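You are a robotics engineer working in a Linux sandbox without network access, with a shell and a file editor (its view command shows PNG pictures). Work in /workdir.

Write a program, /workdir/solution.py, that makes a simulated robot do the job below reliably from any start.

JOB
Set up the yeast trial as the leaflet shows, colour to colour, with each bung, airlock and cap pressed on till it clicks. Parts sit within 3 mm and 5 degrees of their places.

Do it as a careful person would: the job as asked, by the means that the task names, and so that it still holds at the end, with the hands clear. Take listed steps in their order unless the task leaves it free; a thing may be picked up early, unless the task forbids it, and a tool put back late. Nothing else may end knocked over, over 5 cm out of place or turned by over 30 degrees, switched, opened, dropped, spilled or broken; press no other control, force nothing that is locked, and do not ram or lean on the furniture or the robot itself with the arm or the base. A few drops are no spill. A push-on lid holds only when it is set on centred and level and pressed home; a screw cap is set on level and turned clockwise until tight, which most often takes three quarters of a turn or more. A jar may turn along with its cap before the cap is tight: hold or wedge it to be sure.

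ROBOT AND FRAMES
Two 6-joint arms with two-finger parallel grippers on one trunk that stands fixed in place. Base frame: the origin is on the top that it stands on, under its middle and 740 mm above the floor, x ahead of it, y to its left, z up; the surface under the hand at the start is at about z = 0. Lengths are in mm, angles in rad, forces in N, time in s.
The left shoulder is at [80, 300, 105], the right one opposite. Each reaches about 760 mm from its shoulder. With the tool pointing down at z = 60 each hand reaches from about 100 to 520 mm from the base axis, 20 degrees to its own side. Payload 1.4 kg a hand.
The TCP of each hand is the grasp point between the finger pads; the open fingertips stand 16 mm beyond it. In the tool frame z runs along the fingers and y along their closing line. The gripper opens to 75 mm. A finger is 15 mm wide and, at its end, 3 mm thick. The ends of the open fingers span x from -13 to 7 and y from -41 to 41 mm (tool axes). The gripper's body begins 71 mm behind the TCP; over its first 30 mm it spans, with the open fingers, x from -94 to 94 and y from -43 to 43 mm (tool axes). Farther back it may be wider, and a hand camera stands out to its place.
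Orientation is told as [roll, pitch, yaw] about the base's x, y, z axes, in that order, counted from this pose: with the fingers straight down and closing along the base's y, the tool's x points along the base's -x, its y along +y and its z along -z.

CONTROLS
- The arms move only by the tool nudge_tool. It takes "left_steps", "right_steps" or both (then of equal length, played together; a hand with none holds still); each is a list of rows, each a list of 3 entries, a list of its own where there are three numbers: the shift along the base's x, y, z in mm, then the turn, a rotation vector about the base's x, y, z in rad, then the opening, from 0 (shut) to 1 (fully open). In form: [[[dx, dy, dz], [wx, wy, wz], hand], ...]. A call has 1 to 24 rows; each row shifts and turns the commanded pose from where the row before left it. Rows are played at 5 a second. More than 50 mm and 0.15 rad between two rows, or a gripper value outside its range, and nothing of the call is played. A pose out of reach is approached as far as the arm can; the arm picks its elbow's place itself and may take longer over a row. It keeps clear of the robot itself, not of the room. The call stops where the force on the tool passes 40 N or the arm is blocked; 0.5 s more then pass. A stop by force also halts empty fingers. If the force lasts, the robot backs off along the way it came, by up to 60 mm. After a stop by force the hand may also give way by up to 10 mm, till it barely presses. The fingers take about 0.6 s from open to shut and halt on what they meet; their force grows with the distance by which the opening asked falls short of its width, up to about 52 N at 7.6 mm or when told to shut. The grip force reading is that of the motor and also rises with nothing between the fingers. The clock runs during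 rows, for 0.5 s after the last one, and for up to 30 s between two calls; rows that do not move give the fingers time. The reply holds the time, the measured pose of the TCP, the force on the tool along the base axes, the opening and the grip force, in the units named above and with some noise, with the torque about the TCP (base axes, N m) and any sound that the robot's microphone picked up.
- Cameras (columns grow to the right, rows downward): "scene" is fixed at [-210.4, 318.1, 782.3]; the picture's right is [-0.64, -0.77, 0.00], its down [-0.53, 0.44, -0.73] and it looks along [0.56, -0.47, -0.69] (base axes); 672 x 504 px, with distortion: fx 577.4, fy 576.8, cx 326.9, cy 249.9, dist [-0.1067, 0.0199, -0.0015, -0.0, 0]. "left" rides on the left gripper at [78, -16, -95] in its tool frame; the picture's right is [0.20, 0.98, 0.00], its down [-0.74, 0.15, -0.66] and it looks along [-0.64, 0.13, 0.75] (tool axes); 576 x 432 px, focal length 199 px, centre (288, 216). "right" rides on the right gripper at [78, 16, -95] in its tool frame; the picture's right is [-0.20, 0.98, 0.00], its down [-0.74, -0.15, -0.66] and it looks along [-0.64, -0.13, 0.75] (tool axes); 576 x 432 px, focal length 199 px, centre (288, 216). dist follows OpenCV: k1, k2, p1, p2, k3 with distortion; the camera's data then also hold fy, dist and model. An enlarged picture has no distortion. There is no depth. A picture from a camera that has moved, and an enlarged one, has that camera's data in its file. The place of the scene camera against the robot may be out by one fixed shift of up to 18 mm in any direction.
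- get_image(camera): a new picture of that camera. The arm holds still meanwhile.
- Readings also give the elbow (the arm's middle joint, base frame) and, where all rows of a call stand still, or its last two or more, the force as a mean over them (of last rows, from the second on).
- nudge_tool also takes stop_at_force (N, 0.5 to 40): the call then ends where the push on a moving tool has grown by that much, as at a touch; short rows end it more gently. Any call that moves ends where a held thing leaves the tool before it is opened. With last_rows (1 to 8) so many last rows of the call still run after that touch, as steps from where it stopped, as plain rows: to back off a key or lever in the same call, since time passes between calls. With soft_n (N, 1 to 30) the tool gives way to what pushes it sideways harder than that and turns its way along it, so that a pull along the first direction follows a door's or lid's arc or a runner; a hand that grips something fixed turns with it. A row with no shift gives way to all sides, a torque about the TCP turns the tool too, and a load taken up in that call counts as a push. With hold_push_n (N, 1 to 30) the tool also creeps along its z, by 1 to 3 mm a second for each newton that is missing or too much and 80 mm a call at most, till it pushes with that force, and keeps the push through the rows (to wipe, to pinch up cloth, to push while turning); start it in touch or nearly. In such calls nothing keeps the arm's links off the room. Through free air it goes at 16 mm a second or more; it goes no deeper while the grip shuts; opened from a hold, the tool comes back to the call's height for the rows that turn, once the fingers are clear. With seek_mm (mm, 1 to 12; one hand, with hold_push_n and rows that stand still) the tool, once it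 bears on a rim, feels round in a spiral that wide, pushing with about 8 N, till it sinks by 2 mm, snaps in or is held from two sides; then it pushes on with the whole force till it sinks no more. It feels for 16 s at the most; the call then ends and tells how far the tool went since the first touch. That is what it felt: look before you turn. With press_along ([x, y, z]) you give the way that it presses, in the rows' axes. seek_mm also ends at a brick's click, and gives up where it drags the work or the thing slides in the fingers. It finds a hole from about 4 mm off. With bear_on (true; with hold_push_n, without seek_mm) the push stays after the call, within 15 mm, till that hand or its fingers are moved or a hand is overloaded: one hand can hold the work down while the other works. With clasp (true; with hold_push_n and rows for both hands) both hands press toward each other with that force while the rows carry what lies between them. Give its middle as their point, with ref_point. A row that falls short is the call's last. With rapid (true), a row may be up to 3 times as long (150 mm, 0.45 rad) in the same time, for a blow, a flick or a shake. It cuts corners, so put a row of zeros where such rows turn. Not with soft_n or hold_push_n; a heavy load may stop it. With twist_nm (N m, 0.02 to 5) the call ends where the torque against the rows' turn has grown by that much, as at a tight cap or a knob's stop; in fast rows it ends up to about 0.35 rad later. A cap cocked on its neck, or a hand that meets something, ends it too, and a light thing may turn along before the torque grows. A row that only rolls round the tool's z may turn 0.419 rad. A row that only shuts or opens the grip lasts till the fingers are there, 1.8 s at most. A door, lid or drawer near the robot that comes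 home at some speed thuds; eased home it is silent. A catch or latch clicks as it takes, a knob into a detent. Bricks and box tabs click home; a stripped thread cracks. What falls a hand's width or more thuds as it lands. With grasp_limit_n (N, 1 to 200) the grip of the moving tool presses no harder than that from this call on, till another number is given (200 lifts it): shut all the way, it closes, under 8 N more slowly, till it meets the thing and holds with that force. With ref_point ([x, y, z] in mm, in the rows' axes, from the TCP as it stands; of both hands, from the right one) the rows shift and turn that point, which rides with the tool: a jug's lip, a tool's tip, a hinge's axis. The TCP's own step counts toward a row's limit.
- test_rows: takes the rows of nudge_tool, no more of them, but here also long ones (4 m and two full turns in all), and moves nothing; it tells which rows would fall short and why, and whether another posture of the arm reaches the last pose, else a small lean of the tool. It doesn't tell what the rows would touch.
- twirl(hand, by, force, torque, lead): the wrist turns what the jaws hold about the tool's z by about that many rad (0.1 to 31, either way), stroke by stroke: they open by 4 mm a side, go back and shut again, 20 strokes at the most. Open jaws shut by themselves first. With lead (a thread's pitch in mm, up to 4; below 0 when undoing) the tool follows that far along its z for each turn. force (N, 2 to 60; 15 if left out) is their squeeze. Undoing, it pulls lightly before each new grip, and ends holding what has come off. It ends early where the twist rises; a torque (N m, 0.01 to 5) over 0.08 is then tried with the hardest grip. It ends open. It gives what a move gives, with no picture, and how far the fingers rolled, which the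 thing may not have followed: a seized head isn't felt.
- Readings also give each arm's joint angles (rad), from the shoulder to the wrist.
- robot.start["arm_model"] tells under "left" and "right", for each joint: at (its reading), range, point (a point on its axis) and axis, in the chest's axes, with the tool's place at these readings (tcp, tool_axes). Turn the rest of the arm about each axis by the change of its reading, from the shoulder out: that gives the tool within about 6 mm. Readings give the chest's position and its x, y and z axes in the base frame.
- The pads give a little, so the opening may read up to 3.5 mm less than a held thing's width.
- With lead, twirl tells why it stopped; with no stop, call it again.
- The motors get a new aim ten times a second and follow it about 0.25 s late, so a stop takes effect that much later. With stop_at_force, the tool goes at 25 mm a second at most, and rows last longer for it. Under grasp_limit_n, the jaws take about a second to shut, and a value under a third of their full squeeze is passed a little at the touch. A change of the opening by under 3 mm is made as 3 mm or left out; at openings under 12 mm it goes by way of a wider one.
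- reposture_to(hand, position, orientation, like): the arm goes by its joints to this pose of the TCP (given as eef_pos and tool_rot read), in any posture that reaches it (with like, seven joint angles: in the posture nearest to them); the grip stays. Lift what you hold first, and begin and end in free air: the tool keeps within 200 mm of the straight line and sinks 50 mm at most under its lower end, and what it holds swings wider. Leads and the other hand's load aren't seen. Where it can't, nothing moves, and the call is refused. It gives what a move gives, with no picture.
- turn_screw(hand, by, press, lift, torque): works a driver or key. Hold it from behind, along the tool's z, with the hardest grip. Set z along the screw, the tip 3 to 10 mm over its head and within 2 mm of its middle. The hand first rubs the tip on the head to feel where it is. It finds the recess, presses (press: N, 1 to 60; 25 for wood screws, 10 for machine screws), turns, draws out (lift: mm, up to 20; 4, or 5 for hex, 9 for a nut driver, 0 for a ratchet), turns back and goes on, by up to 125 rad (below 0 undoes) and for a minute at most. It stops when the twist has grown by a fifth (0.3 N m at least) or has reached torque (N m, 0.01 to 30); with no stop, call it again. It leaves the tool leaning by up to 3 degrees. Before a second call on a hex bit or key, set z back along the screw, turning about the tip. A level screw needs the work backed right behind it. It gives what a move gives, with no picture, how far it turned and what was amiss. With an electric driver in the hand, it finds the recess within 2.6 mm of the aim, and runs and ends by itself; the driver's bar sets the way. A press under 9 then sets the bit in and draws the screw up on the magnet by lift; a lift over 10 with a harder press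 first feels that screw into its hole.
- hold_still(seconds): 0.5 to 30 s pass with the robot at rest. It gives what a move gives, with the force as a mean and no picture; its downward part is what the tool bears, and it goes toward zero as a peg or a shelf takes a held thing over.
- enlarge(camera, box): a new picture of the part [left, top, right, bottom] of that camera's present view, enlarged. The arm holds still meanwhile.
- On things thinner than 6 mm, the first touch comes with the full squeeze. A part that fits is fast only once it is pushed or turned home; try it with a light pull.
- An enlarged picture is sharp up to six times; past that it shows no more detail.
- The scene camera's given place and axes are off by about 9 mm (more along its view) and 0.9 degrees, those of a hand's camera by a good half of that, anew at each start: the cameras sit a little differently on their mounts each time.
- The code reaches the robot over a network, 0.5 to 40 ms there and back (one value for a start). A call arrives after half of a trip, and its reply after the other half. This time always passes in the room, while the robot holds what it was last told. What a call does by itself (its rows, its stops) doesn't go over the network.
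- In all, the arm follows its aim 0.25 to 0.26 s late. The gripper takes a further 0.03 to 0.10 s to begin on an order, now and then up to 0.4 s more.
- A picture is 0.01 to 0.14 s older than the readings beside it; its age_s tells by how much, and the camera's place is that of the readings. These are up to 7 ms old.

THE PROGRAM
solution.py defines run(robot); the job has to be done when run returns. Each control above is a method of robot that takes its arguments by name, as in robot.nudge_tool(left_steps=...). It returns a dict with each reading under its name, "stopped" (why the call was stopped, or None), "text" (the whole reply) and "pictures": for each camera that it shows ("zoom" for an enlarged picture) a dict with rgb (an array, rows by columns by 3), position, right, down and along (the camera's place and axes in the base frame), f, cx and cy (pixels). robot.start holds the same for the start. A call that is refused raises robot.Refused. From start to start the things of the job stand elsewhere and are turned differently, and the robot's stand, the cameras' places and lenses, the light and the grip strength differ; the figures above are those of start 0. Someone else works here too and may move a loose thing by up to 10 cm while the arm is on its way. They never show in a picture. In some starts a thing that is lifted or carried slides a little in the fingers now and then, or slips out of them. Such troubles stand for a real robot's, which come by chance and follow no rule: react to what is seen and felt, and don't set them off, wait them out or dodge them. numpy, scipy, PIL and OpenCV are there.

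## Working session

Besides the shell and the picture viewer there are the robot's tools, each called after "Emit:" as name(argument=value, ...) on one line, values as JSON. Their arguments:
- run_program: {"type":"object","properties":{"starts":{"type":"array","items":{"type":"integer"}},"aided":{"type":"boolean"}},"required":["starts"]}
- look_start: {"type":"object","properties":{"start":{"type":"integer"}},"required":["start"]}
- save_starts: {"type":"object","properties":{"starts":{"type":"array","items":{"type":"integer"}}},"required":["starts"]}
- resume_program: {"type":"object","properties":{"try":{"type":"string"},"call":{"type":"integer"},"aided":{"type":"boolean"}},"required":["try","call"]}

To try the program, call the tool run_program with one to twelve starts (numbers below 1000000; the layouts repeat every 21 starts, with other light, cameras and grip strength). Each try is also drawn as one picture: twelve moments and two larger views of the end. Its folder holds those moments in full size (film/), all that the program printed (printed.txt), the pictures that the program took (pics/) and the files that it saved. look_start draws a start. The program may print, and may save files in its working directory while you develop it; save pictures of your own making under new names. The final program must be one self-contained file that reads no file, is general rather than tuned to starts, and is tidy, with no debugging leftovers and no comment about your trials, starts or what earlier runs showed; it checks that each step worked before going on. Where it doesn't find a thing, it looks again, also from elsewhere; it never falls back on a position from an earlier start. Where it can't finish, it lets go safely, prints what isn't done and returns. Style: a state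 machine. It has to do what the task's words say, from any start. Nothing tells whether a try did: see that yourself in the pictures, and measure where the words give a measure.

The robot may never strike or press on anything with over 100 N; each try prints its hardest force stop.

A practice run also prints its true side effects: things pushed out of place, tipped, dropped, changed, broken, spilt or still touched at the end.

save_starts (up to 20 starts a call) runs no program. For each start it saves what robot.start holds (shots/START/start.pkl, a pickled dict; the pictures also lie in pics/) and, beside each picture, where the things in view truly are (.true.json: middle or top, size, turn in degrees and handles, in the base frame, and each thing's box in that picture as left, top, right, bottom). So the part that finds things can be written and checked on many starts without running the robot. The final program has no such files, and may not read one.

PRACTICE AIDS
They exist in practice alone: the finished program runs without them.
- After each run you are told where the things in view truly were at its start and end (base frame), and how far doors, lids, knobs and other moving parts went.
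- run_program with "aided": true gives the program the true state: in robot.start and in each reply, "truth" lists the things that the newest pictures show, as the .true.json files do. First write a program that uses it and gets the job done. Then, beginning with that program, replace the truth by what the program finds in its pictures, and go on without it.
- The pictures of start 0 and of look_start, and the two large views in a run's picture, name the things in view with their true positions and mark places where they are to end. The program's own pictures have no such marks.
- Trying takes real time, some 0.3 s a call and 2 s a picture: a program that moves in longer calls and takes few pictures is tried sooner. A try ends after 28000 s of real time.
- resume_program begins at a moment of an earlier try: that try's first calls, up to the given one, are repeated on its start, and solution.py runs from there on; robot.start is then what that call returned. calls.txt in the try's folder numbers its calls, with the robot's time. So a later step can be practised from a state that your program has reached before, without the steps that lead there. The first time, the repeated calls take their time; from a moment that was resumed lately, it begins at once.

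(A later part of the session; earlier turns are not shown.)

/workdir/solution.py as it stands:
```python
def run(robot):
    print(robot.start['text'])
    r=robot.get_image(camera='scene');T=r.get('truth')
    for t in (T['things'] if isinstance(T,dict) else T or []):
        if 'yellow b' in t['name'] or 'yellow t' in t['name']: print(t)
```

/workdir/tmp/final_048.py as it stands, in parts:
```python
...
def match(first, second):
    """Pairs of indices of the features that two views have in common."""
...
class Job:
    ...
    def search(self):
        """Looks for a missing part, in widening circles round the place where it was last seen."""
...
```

Emit:
resume_program(try="049_start5250", call=572, aided=true)

```text
start 5250: the program ran to its end; ended at 730 s after 1 calls; force stops 0; side effects: al bung yellow is still touched; picture: runs/051_start5250/film.png
truly, at the start (base frame, mm): red trial bottle middle [459.0, -103.0, 64.0], turned -155.0 degrees; yellow trial bottle middle [185.0, -106.0, 64.0], turned 137.0 degrees; blue trial bottle middle [488.0, 103.0, 64.0], turned 128.0 degrees; red bung middle [247.0, 100.0, 14.0], turned 168.0 degrees; red airlock middle [212.0, -272.0, 17.0], turned -2.0 degrees; red dust cap middle [480.0, -287.0, 8.0], turned -167.0 degrees; yellow bung middle [656.0, 113.0, 14.0], turned -74.0 degrees; yellow airlock middle [251.0, -398.0, 17.0], turned -98.0 degrees; yellow dust cap middle [516.0, -564.0, 8.0], turned 90.0 degrees; blue bung middle [485.0, 15.0, 14.0], turned -36.0 degrees; blue airlock middle [125.0, -527.0, 17.0], turned -154.0 degrees; airlock stand middle [450.0, -490.0, 14.0], turned -90.0 degrees; leaflet middle [657.0, -184.0, 133.0], turned -84.0 degrees
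truly, at the end (base frame, mm): red trial bottle middle [370.0, -104.0, 72.0], turned 179.0 degrees; yellow trial bottle middle [369.0, -200.0, 73.0], turned 73.0 degrees; blue trial bottle middle [371.0, -294.0, 72.0], turned 94.0 degrees; red bung middle [370.0, -104.0, 136.0], turned 89.0 degrees; red airlock middle [336.0, 185.0, 17.0], turned 90.0 degrees; red dust cap middle [480.0, -287.0, 8.0], turned -167.0 degrees; yellow bung middle [366.0, -199.0, 137.0], turned 178.0 degrees; yellow airlock middle [249.0, -391.0, 17.0], turned 169.0 degrees; yellow dust cap middle [516.0, -564.0, 8.0], turned 90.0 degrees; blue bung middle [371.0, -294.0, 136.0], turned -86.0 degrees; blue airlock middle [125.0, -527.0, 17.0], turned -154.0 degrees; blue dust cap middle [337.0, 60.0, 8.0], turned -171.0 degrees; leaflet middle [657.0, -184.0, 133.0], turned -84.0 degrees; airlock stand middle [450.0, -490.0, 14.0], turned -90.0 degrees
time_s: 730.4
left_eef_pos: [206.4, 581.8, 394.0]
left_tool_rot: [0.014, -1.127, 1.078]
left_ft_force: [-0.5, -1.0, -0.4]
left_moment: [0.06, 0.0, -0.06]
left_grip_width: 51.6
left_gripper_force: 0.0
left_joint angles: [-1.087, -0.3, 0.0, 1.319, 0.995, 1.576, -0.003]
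left_elbow: [32.9, 249.0, 357.1]
right_eef_pos: [367.3, -198.4, 156.4]
right_tool_rot: [0.01, -0.173, -0.88]
right_ft_force: [-1.2, 0.1, 0.5]
right_moment: [0.07, 0.1, 0.11]
right_grip_width: 36.7
right_gripper_force: 40.3
right_joint angles: [0.276, 0.199, 0.0, 1.463, 1.4, 1.724, 1.148]
right_elbow: [129.2, -280.0, 364.0]
right joints allow a turn about the tool's z of: [0.873, -3.491]
chest position: [0.0, 0.0, 105.0]
chest axes: [[1.0, 0.0, 0.0], [0.0, 1.0, 0.0], [0.0, 0.0, 1.0]]
heard: snap
{'name': 'yellow trial bottle', 'centre': [369.0, -200.0, 73.0], 'size': [56.0, 56.0, 128.0], 'yaw': 73.0, 'tilt': 2, 'foot_top_z': [8.0, 138.0]}
{'name': 'yellow bung', 'centre': [366.0, -199.0, 137.0], 'size': [38.0, 38.0, 28.0], 'yaw': 178.0, 'tilt': 1, 'foot_top_z': [123.0, 152.0]}
```

```bash
cd /workdir && cp tmp/final_048.py solution.py && cat > tmp/q3.py <<'EOF'
import re,glob,collections
C=collections.Counter()
for f in sorted(glob.glob('runs/04[0-6]_*/log.txt')):
    st=None;role=None;buf=[]
    for l in open(f):
        m=re.match(r'\[(\d+) \d+s\] ([A-Z_]+) ?(.*)',l)
        if m and m[2] not in('SOUND','STOP','BARRED','TROUBLE'): st,part=m[2],m[3].strip()
        m=re.search(r' move (\w+) (\w+) (\w+) (\w+)',l)
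        if m: role=m[4];kind=m[2];buf=[];snap=None
        if 'snap' in l and 'SOUND' in l: snap=st
        if ' twist ' in l or ' push ' in l or '  in ' in l: buf.append(l.rstrip()[:150])
        if '   check' in l and kind=='bung':
            tw=any(' twist ' in b for b in buf);pu=sum(' push ' in b for b in buf)
            C[f[5:8],role,tw,snap,pu]+=1
            if role=='refit' and f[5:8]>='043': print(f,snap,l.strip());print('\n'.join(buf))
for k,v in sorted(C.items(),key=str): print(k,v)
EOF
python3 tmp/q3.py
```

```text
runs/044_start2102/log.txt None [399 505s]    check [-1.8 -1.5  2.2] 2.19 False False
[385 494s]    in 6 [-1.4 -1.5 -2.8] [-2.   9.9 -0.2] F [1.5 1.2 0.8] w 36.8
[387 497s]    twist 14 off [2.9 0.3 0.4] [-0.1 -0.6  0.6] F [-1.6 -2.2 -3.9] w 36.8
[389 499s]    twist 4 off [-1.1  0.  -0.3] [ 0.3 -0.4 -1.7] F [1.9 1.2 1.1] w 36.8
[390 500s]    push 7.5 off [-0.2  0.1  2.7] [ 0.2 -0.3  0.9] F [ 0.   1.3 12.9] w 36.8
[391 500s]    push 15.0 off [-0.1 -0.3  2.6] [ 0.4 -0.1  0.9] F [-1.7  0.5 17.3] w 36.8
[392 501s]    push 22.5 off [-1.3 -1.   1.3] [-0.1  0.6  1. ] F [-1.5  0.4 22.5] w 36.8
[393 502s]    push 30.0 off [-1.2 -0.8  0.6] [-0.1  0.5  1.1] F [ 0.   2.4 28.7] w 36.8
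runs/044_start2102/log.txt None [436 542s]    check [ 0.7 -0.6  1.6] 1.62 False False
[422 530s]    in 6 [ 0.7  1.2 -1.7] [ 6.8  5.7 -0.1] F [ 1.4 -2.8 -0.7] w 36.5
[424 534s]    twist 14 off [ 0.6 -0.5  0.9] [-0.2 -0.   0.5] F [-1.6 -0.3 -3.3] w 36.5
[426 535s]    twist 4 off [-0.4 -0.1  0.8] [-0.2  0.2 -1. ] F [ 2.5 -0.9 -0.8] w 36.5
[427 536s]    push 7.5 off [ 0.6 -0.7  4.7] [-0.4 -0.   1. ] F [ 0.4  0.7 12.4] w 36.5
[428 537s]    push 15.0 off [ 0.4 -0.5  4.6] [-0.5  0.1  1. ] F [-1.4  3.1 14.8] w 36.5
[429 537s]    push 22.5 off [-1.3 -0.   3. ] [-0.3  0.4  1. ] F [ 0.9  1.6 22.1] w 36.5
[430 538s]    push 30.0 off [-1.  -0.3  1.5] [-0.   0.8  1. ] F [-1.5  4.1 28.5] w 36.5
runs/044_start2102/log.txt PRESS [475 584s]    check [-0.6  0.5 -1. ] -1.0 True True
[463 574s]    in 6 [-0.6 -1.  -2.7] [-0.5 -1.6 -0. ] F [1.8 0.4 2. ] w 36.2
[465 578s]    twist 14 off [ 2.5  2.4 -0.2] [-0.2 -0.5  1.5] F [-1.9 -2.6 -3.4] w 36.2
[467 579s]    twist 4 off [1.  2.1 0.1] [ 0.5 -0.  -1.9] F [ 2.4  0.9 -1.8] w 36.2
[468 580s]    push 7.5 off [ 1.  -0.6  2.3] [ 0.4 -0.9  1.2] F [ 2.   0.1 10.4] w 36.2
[469 580s]    push 15.0 off [ 1.5 -1.1  1.8] [ 0.3 -0.7  1.1] F [ 0.  -1.4 12.5] w 36.2
[470 581s]    push 22.5 off [-0.2 -1.5  1.4] [ 0.2 -0.5  1.3] F [-0.7 -1.8 22.1] w 36.0
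runs/044_start2111/log.txt PRESS [479 630s]    check [ 1.  -1.6 -0.2] -0.2 True True
[468 620s]    in 6 [ 0.7  0.1 -3.7] [ 1.1  0.9 -0. ] F [ 1.7 -0.3  2. ] w 35.6
[470 623s]    twist 14 off [-1.7 -2.2 -0.4] [-1.3  0.4  1.4] F [-2.3 -3.1 -0.2] w 34.6
[472 625s]    twist 4 off [-0.  -0.7  0.2] [ 0.2 -0.1 -2.3] F [1.8 1.3 1.1] w 34.6
[473 626s]    push 7.5 off [-0.5  0.9  2.4] [ 0.  -0.2  1.3] F [ 1.5 -0.3 11.6] w 34.6
[474 626s]    push 15.0 off [0.7 0.8 1.2] [ 0.  -0.3  1.3] F [-2.7 -1.1 13.8] w 34.6
runs/044_start2111/log.txt PRESS [605 749s]    check [-0.1  0.4 -0.5] -0.54 True True
[594 740s]    in 6 [ 0.7  0.  -3.7] [-0.9 -1.2  0. ] F [ 0.2 -0.3  0.4] w 34.3
[596 742s]    twist 12 off [-0.1  0.7  0.3] [-0.4  0.4  1.5] F [-3.1 -1.8  0.2] w 34.3
[598 744s]    twist 4 off [-0.3  1.3  0.4] [ 0.7 -0.6 -2.7] F [2.4 1.6 1.6] w 34.3
[599 745s]    push 7.5 off [ 0.5 -0.4  2.4] [-0.  -0.1  1.3] F [ 1.8  0.6 12.2] w 34.3
[600 745s]    push 15.0 off [ 1.2 -0.5  1. ] [-0.  -0.1  1.2] F [ 1.1 -0.1 16.9] w 34.3
runs/044_start2113/log.txt None [434 551s]    check [0.2 0.1 4.2] 4.23 False False
[420 540s]    in 6 [0.9 2.2 1.6] [ 3.9 -2.1 -0.1] F [1.3 0.5 2.8] w 35.0
[422 544s]    twist 14 off [-2.1  1.8 -1.1] [0.1 0.5 2.1] F [-1.1 -2.2 -0.7] w 35.0
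[424 545s]    twist 4 off [-0.6 -1.1 -0.4] [ 0.4  0.2 -2.4] F [1.  2.1 0.9] w 35.0
[425 546s]    push 7.5 off [0.2 0.3 5.9] [ 0.5 -0.5  1.1] F [-3.3 -0.3 18.5] w 35.0
[426 546s]    push 15.0 off [0.4 0.6 4.7] [ 0.6 -0.6  1.1] F [-3.4 -1.8 21.5] w 35.0
[427 547s]    push 22.5 off [-0.2  0.2  4.1] [ 0.5 -0.5  1.4] F [-3.7 -1.6 28.4] w 34.6
[428 548s]    push 30.0 off [-0.9  0.6  4.4] [ 0.2 -0.4  1.5] F [-4.  -2.6 34.9] w 34.6
runs/044_start2113/log.txt None [462 575s]    check [ 0.7 -0.3  4.1] 4.06 False False
[448 563s]    in 6 [ 1.   1.  -1.2] [ 2.  -4.3  0.1] F [1.3 1.6 0.8] w 35.0
[450 566s]    twist 12 off [-0.8 -0.4  0.3] [-0.1  0.2 -0.3] F [-1.5 -2.  -0.1] w 35.0
[452 568s]    twist 4 off [ 0.3 -0.4  0.5] [-0.1 -0.5 -0.6] F [0.1 2.5 4.5] w 35.0
[453 568s]    push 7.5 off [0.2 0.2 4.5] [ 0.6 -0.6  0.7] F [-1.6  0.  17.9] w 35.0
[454 569s]    push 15.0 off [0.1 0.6 4.1] [ 0.5 -0.5  0.8] F [-2.8 -2.2 22. ] w 35.0
[455 570s]    push 22.5 off [-0.   0.3  2.1] [ 0.2 -0.3  0.8] F [-1.6 -0.5 26.4] w 35.0
[456 570s]    push 30.0 off [ 0.2 -0.3  3.6] [ 0.1 -0.3  0.8] F [-3.6 -2.7 33.6] w 35.0
runs/044_start2113/log.txt None [501 611s]    check [ 0.2 -0.6  4.7] 4.75 False False
[487 599s]    in 6 [1.5 0.1 0.2] [ 0.1 -4.8  0.2] F [-0.2 -0.8 -4.1] w 34.3
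[489 602s]    twist 11 off [-0.1  3.   0.2] [ 0.4 -0.3  0.5] F [-2.5 -2.1 -2.7] w 34.3
[491 603s]    twist 4 off [-1.  -1.9  0.4] [ 0.   0.2 -1.4] F [0.6 2.3 2.3] w 34.3
[492 604s]    push 7.5 off [-0.2  0.1  5.4] [ 0.4 -0.7  1. ] F [-3.2 -1.7 15.5] w 34.3
[493 604s]    push 15.0 off [-0.2 -0.5  4.5] [ 0.5 -0.7  1.1] F [-4.3 -0.1 22.1] w 34.3
[494 605s]    push 22.5 off [0.2 0.4 2. ] [-0.  -0.3  1.1] F [-2.3 -1.3 25.3] w 34.3
[495 606s]    push 30.0 off [0.3 0.2 3.7] [ 0.1 -0.6  1.2] F [-4.9 -3.8 33.4] w 34.3
runs/044_start2113/log.txt PRESS [532 644s]    check [-1.2  0.2 -0.8] -0.8 True True
[519 632s]    in 6 [ 1.4  1.1 -1.7] [-1.1 -2.   0.2] F [ 0.  -0.5 -0. ] w 36.6
[521 636s]    twist 14 off [0.2 0.8 0.6] [0.1 0.7 1. ] F [-2.7  2.6 -0.6] w 36.6
[523 637s]    twist 4 off [-1.1 -0.3  1. ] [-0.3 -0.3 -2.3] F [ 2.  -1.1  5.9] w 36.6
[524 638s]    push 7.5 off [ 0.3 -0.4  4.7] [-0.5 -0.4  0.7] F [-1.   2.  16.6] w 36.6
[525 639s]    push 15.0 off [ 1.  -0.9  4. ] [-0.5 -0.5  0.8] F [-1.3  2.9 21.4] w 36.6
[526 639s]    push 22.5 off [-0.  -0.1  1.4] [-0.2 -0.2  0.8] F [-0.5  2.  24.4] w 36.6
[527 640s]    push 30.0 off [ 0.  -0.6 -0. ] [-0.1  0.   0.8] F [-2.6  1.6 29.2] w 37.0
runs/044_start2114/log.txt None [481 585s]    check [ 0.2 -0.4  2.2] 2.2 False False
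[467 572s]    in 6 [-0.5  1.1  0.3] [ 5.3  5.9 -0.2] F [ 1.1 -2.5  1.1] w 36.9
[469 576s]    twist 14 off [ 1.8 -2.9  2.1] [0. 0. 1.] F [-4.   4.  -3.9] w 36.9
[471 577s]    twist 4 off [-2.2  1.3  0.8] [-0.7 -0.1 -2.3] F [ 2.1 -0.5  3.2] w 36.9
[472 578s]    push 7.5 off [ 2.6 -3.1  6.5] [-1.2 -0.6  0.7] F [-1.1  2.4 14.5] w 36.9
[473 579s]    push 15.0 off [ 1.8 -3.3  6.4] [-1.4 -0.3  0.7] F [-2.3  3.2 19.7] w 36.9
[474 579s]    push 22.5 off [-0.8 -1.7  3.6] [-1.1  0.   0.7] F [-1.   2.6 24. ] w 36.9
[475 580s]    push 30.0 off [-1.  -1.   3.7] [-0.7  0.4  0.7] F [-3.4  5.5 32.3] w 36.9
runs/044_start2114/log.txt PRESS [516 623s]    check [1.5 1.  0.3] 0.34 True True
[505 614s]    in 6 [ 2.7 -0.9 -2.9] [-0.7 -2.   0. ] F [0.8 0.8 1.3] w 35.4
[507 617s]    twist 13 off [-0.2  1.5  0.1] [ 0.  -0.1  1. ] F [-2.3 -2.1  0.3] w 35.4
[509 618s]    twist 4 off [0.7 2.  0.2] [ 1.   0.1 -1.9] F [ 1.5  0.8 -0.5] w 35.4
[510 619s]    push 7.5 off [ 0.6 -0.5  3.2] [ 0.3 -0.4  0.7] F [ 1.5  0.9 11.3] w 35.4
[511 620s]    push 15.0 off [0.4 0.2 1.2] [ 0.3 -0.5  0.8] F [-0.5 -0.4 12.8] w 35.4
runs/044_start2115/log.txt PRESS [468 575s]    check [-1.8 -1.7 -0.3] -0.32 True True
[457 566s]    in 6 [ 1.1 -0.6 -5. ] [-0.2  0.7 -0.1] F [-1.1 -0.4  0.1] w 36.7
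[459 569s]    twist 14 off [-0.9 -1.5 -0.5] [-0.8 -0.4  1.2] F [1.9 0.  2.4] w 36.7
[461 570s]    twist 4 off [ 1.6 -0.1 -0.3] [ 0.2  0.4 -2.2] F [-2.7 -2.2 -0.3] w 36.7
[462 571s]    push 7.5 off [-1.  -0.4  0.6] [0.2 0.  0.8] F [ 1.2 -0.8 10.5] w 36.7
[463 572s]    push 15.0 off [-0.5 -0.  -0.1] [0.2 0.1 0.8] F [-1.6 -0.9 11.3] w 36.7
runs/044_start2118/log.txt PRESS [546 706s]    check [ 2.7 -1.3 -0.8] -0.85 True True
[534 696s]    in 6 [ 0.5  0.9 -0.5] [-2.7  1.7 -0. ] F [-0.6 -0.6  0.1] w 36.4
[536 699s]    twist 14 off [ 0.8 -1.3  0.5] [-0.6 -0.1  1.4] F [-2.9 -1.9  1.1] w 36.4
[538 700s]    twist 4 off [2.  0.6 0.2] [ 0.2 -0.6 -2.3] F [1.6 1.4 4.4] w 36.4
[539 701s]    push 7.5 off [ 0.3 -0.5  4.1] [ 0.4 -0.7  0.8] F [-0.1 -0.3 17.5] w 36.4
[540 702s]    push 15.0 off [0.8 0.2 3.4] [ 0.4 -0.7  0.8] F [-1.3 -0.4 21.2] w 36.4
[541 703s]    push 22.5 off [ 0.8 -0.2  0.2] [ 0.  -0.   0.9] F [-2.2 -1.2 22.3] w 36.4
runs/046_start3150/log.txt PRESS [471 600s]    check [-0.3 -0.6 -1.5] -1.5 True True
[455 586s]    in 9 [0.2 0.2 0.1] [0.3 0.3 0.1] F [ 0.8 -1.6  0.3] w 36.6
[459 589s]    in 6 [-0.6  2.2  1.4] [0.3 0.6 0.4] F [ 1.1 -3.6  0. ] w 36.3
[461 592s]    twist 14 off [ 1.7 -1.2  0.3] [ 0.1 -0.5  0.6] F [-4.   2.8 -1.6] w 36.3
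[463 594s]    twist 4 off [-1.1  0.7 -0.3] [-0.5 -0.2 -1.7] F [ 2.5 -0.9  0.5] w 36.3
[464 595s]    push 7.5 off [ 0.6 -1.   6.5] [-0.5 -0.3  0.6] F [ 0.   0.8 12.6] w 36.3
[465 595s]    push 15.0 off [-0.2 -1.   5.6] [-0.3  0.1  0.6] F [-1.2  3.3 18.8] w 36.3
[466 596s]    push 22.5 off [-0.8 -0.3  2.6] [-0.2  0.6  0.6] F [-0.9  0.8 22.5] w 36.3
runs/046_start3150/log.txt PRESS [627 773s]    check [-0.6 -0.  -0. ] -0.04 True True
[616 764s]    in 6 [ 1.5 -0.2 -4.3] [-0.1 -1.4  0.1] F [1.1 0.2 0.2] w 34.4
[618 767s]    twist 14 off [-1.5 -1.3 -0.1] [-0.3  0.4  0.6] F [-2.2 -1.9  0. ] w 34.4
[620 768s]    twist 4 off [ 1.1 -0.7 -0.1] [ 0.3  0.  -2. ] F [ 2.6 -0.4  2. ] w 34.4
[621 769s]    push 7.5 off [-0.1  0.2  1.6] [-0.2 -0.6  0.9] F [ 1.5  0.4 11.1] w 34.4
[622 770s]    push 15.0 off [ 1.1 -0.2  1.1] [-0.1 -0.7  1. ] F [-1.1 -1.9 14.8] w 34.4
runs/046_start3158/log.txt PRESS [706 939s]    check [-1.5 -0.6 -0.7] -0.7 True True
[695 930s]    in 6 [ 0.5  1.1 -5.2] [ 0.1 -0.2 -0. ] F [ 0.4 -0.9  0.9] w 36.5
[697 933s]    twist 14 off [ 0.6  0.9 -0.6] [0.3 0.6 1.3] F [-3.5  0.6 -3.3] w 36.5
[699 935s]    twist 4 off [-3.1  0.5 -0.9] [-0.  -0.2 -2. ] F [ 2.7 -2.   2.8] w 36.8
[700 935s]    push 7.5 off [ 0.9 -0.   0.5] [-0.1 -0.1  0.9] F [0.8 0.6 8. ] w 36.5
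[701 936s]    push 15.0 off [ 0.6 -0.6 -0.3] [-0.2 -0.   0.9] F [ 0.3 -0.2 16. ] w 36.5
runs/046_start3161/log.txt PRESS [580 778s]    check [-0.7  0.2 -0.3] -0.29 True True
[567 765s]    in 6 [ 0.7  0.9 -0.3] [ 0.9 -2.1  0. ] F [ 1.5 -0.1  2.5] w 36.6
[569 768s]    twist 13 off [ 0.1 -0.2  1.5] [-0.2  0.6  1.2] F [-4.  -2.5 -4.9] w 36.6
[571 770s]    twist 4 off [-0.7 -0.5  1.5] [ 0.3 -0.9 -2.2] F [1.4 1.6 3.1] w 36.6
[572 771s]    push 7.5 off [0.1 0.  6. ] [ 0.5 -0.8  1.1] F [-2.7 -0.7 17.4] w 36.6
[573 771s]    push 15.0 off [0.2 0.2 4.8] [ 0.3 -0.6  1.4] F [-3.7 -0.8 22.4] w 36.6
[574 772s]    push 22.5 off [0.2 0.1 1.4] [-0.  -0.1  1.5] F [-0.7  0.7 24.5] w 36.3
[575 773s]    push 30.0 off [ 0.5 -0.7  0.5] [-0.2 -0.1  2. ] F [ 0.2 -0.4 31.5] w 36.3
runs/046_start3164/log.txt None [531 660s]    check [-0.9 -1.7  4.7] 4.7 False False
[517 649s]    in 6 [ 4.2 -0.1 -0.4] [-0.9 -8.  -0. ] F [2.1 0.9 0.9] w 34.4
[519 652s]    twist 14 off [1.5 0.5 0.7] [ 2.4 -0.1  1. ] F [-2.5 -0.2  3.5] w 34.4
[521 654s]    twist 4 off [-0.9  1.6  0.6] [ 0.1 -0.3 -3.1] F [0.2 2.6 9.5] w 34.4
[522 654s]    push 7.5 off [0.  0.6 3.9] [-0.2 -0.2  0.9] F [-1.4  1.3 23.9] w 34.4
[523 655s]    push 15.0 off [ 0.8 -0.2  2.5] [-0.1 -0.3  0.8] F [-1.   1.  26.5] w 34.4
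[524 656s]    push 22.5 off [ 1.4 -0.   4.2] [-0.3 -0.9  1.3] F [-1.9  0.7 35.4] w 34.4
[525 657s]    push 30.0 off [ 4.1 -0.8 11.4] [-0.6 -2.5  1.2] F [-0.3  0.6 18. ] w 34.4
runs/046_start3164/log.txt PRESS [556 681s]    check [0.7 1.4 0.5] 0.46 True True
[545 672s]    in 6 [ 2.2 -0.5 -1.4] [-1.8 -2.8  0. ] F [-0.9  0.1 -0. ] w 37.0
[547 675s]    twist 13 off [-0.3  0.7  0.2] [ 1.5 -0.4  0.8] F [-1.9  0.3  3.7] w 37.0
[549 677s]    twist 4 off [1.1 1.2 0.3] [ 0.4 -0.2 -2.8] F [2.  0.2 6.9] w 36.8
[550 677s]    push 7.5 off [0.7 0.1 3.7] [-0.2 -0.6  0.9] F [-0.1 -1.  22.6] w 36.8
[551 678s]    push 15.0 off [ 1.6 -0.1  1.5] [-0.1 -0.6  0.7] F [-0.7 -1.  22.5] w 36.8
runs/046_start3165/log.txt None [538 710s]    check [-1.5  0.3  4.6] 4.64 False False
[524 698s]    in 6 [-1.1 -0.4 -0.9] [0.4 2.7 0.2] F [ 1.7 -0.1  3.3] w 34.4
[526 702s]    twist 14 off [-0.4 -2.7 -0.4] [-0.7  0.1  0.4] F [-2.7 -0.1  3.9] w 34.4
[528 703s]    twist 4 off [1.4 0.9 0.9] [ 0.4 -0.3 -1.7] F [ 2.5 -0.4  0.2] w 34.4
[529 704s]    push 7.5 off [ 0.1 -0.3  4.8] [ 0.  -0.8  1.1] F [-0.3 -0.2 18.7] w 34.4
[530 704s]    push 15.0 off [ 0.7 -0.2  2.9] [-0.1 -0.6  1.1] F [-0.5 -0.4 21.2] w 34.4
[531 705s]    push 22.5 off [-0.4 -0.7  2.9] [-0.  -0.4  1. ] F [-1.5  0.1 27.2] w 34.4
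[532 706s]    push 30.0 off [-0.8 -0.5  2.6] [ 0.  -0.1  1.2] F [-0.8 -0.9 32.6] w 34.4
runs/046_start3165/log.txt RELEASE [565 736s]    check [-0.7 -1.3 -0.1] -0.05 True True
[552 725s]    in 6 [-0.1 -0.5 -1.1] [ 5.  -0.1 -0. ] F [ 0.6 -0.7  1.9] w 36.3
[554 729s]    twist 14 off [-2.3 -2.3  1.3] [-0.7  0.2  1.2] F [ 2.8 -1.4  2.1] w 35.3
[556 730s]    twist 4 off [1.3 0.9 1.3] [-0.1 -0.3 -2. ] F [-0.3 -1.1 -0.6] w 35.3
[557 731s]    push 7.5 off [-0.3 -0.8  4.4] [ 0.2 -0.8  1.1] F [-0.5 -2.3 20.4] w 35.3
[558 731s]    push 15.0 off [-0.2 -0.7  2.6] [ 0.4 -0.4  1.1] F [-2.  -3.3 22.4] w 35.3
[559 732s]    push 22.5 off [-0.7 -0.3  2.5] [ 0.5 -0.3  1.1] F [-2.5 -2.6 26.9] w 35.3
[560 733s]    push 30.0 off [-0.5 -0.3 -0.8] [0.3 0.2 1.2] F [-0.3 -3.4 31.1] w 35.0
runs/046_start3167/log.txt RELEASE [482 606s]    check [ 0.4  2.  -0.2] -0.23 True True
[469 594s]    in 6 [-0.   1.  -3.2] [ 5.5  3.8 -0.1] F [1.6 0.5 3.2] w 34.5
[471 597s]    twist 14 off [-1.2 -1.6 -0.4] [-0.6  0.3  1.2] F [-2.3 -2.1  0.3] w 34.5
[473 599s]    twist 4 off [-0.6  1.3 -0.2] [ 0.4 -0.  -2. ] F [ 0.1  0.7 -0.4] w 34.5
[474 599s]    push 7.5 off [0.9 0.7 2.5] [ 0.  -0.5  1. ] F [-0.8 -0.6 16. ] w 34.5
[475 600s]    push 15.0 off [ 1.4 -0.1  1.5] [ 0.3 -0.4  0.9] F [-1.8  0.  20.3] w 34.5
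[476 601s]    push 22.5 off [0.8 0.4 0.7] [ 0.3 -0.6  1.2] F [-2.8  0.2 25.3] w 34.5
[477 602s]    push 30.0 off [1.  0.9 0.8] [ 0.3 -0.5  1.1] F [-1.9 -1.6 33. ] w 34.5
('040', 'refit', True, 'PRESS', 2) 2
('040', 'refit', True, 'PRESS', 3) 1
('040', 'refit', True, 'PRESS', 4) 1
('040', 'refit', True, None, 4) 2
('040', 'seat', True, 'PRESS', 2) 7
('040', 'seat', True, 'PRESS', 3) 23
('040', 'seat', True, 'RELEASE', 4) 1
('040', 'seat', True, None, 4) 6
('042', 'refit', True, 'RELEASE', 4) 1
('042', 'seat', True, 'PRESS', 3) 11
('042', 'seat', True, None, 3) 1
('044', 'refit', True, 'PRESS', 2) 4
('044', 'refit', True, 'PRESS', 3) 2
('044', 'refit', True, 'PRESS', 4) 1
('044', 'refit', True, None, 4) 6
('044', 'seat', True, 'PRESS', 2) 5
('044', 'seat', True, 'PRESS', 3) 13
('044', 'seat', True, 'PRESS', 4) 4
('044', 'seat', True, None, 4) 7
('046', 'refit', True, 'PRESS', 2) 3
('046', 'refit', True, 'PRESS', 3) 1
('046', 'refit', True, 'PRESS', 4) 1
('046', 'refit', True, 'RELEASE', 4) 2
('046', 'refit', True, None, 4) 2
('046', 'seat', True, 'PRESS', 2) 9
('046', 'seat', True, 'PRESS', 3) 15
('046', 'seat', True, 'PRESS', 4) 3
('046', 'seat', True, 'RELEASE', 4) 2
('046', 'seat', True, None, 4) 7
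```

```bash
cd /workdir && cmp solution.py tmp/final_048.py && echo restored
```

```text
restored
```

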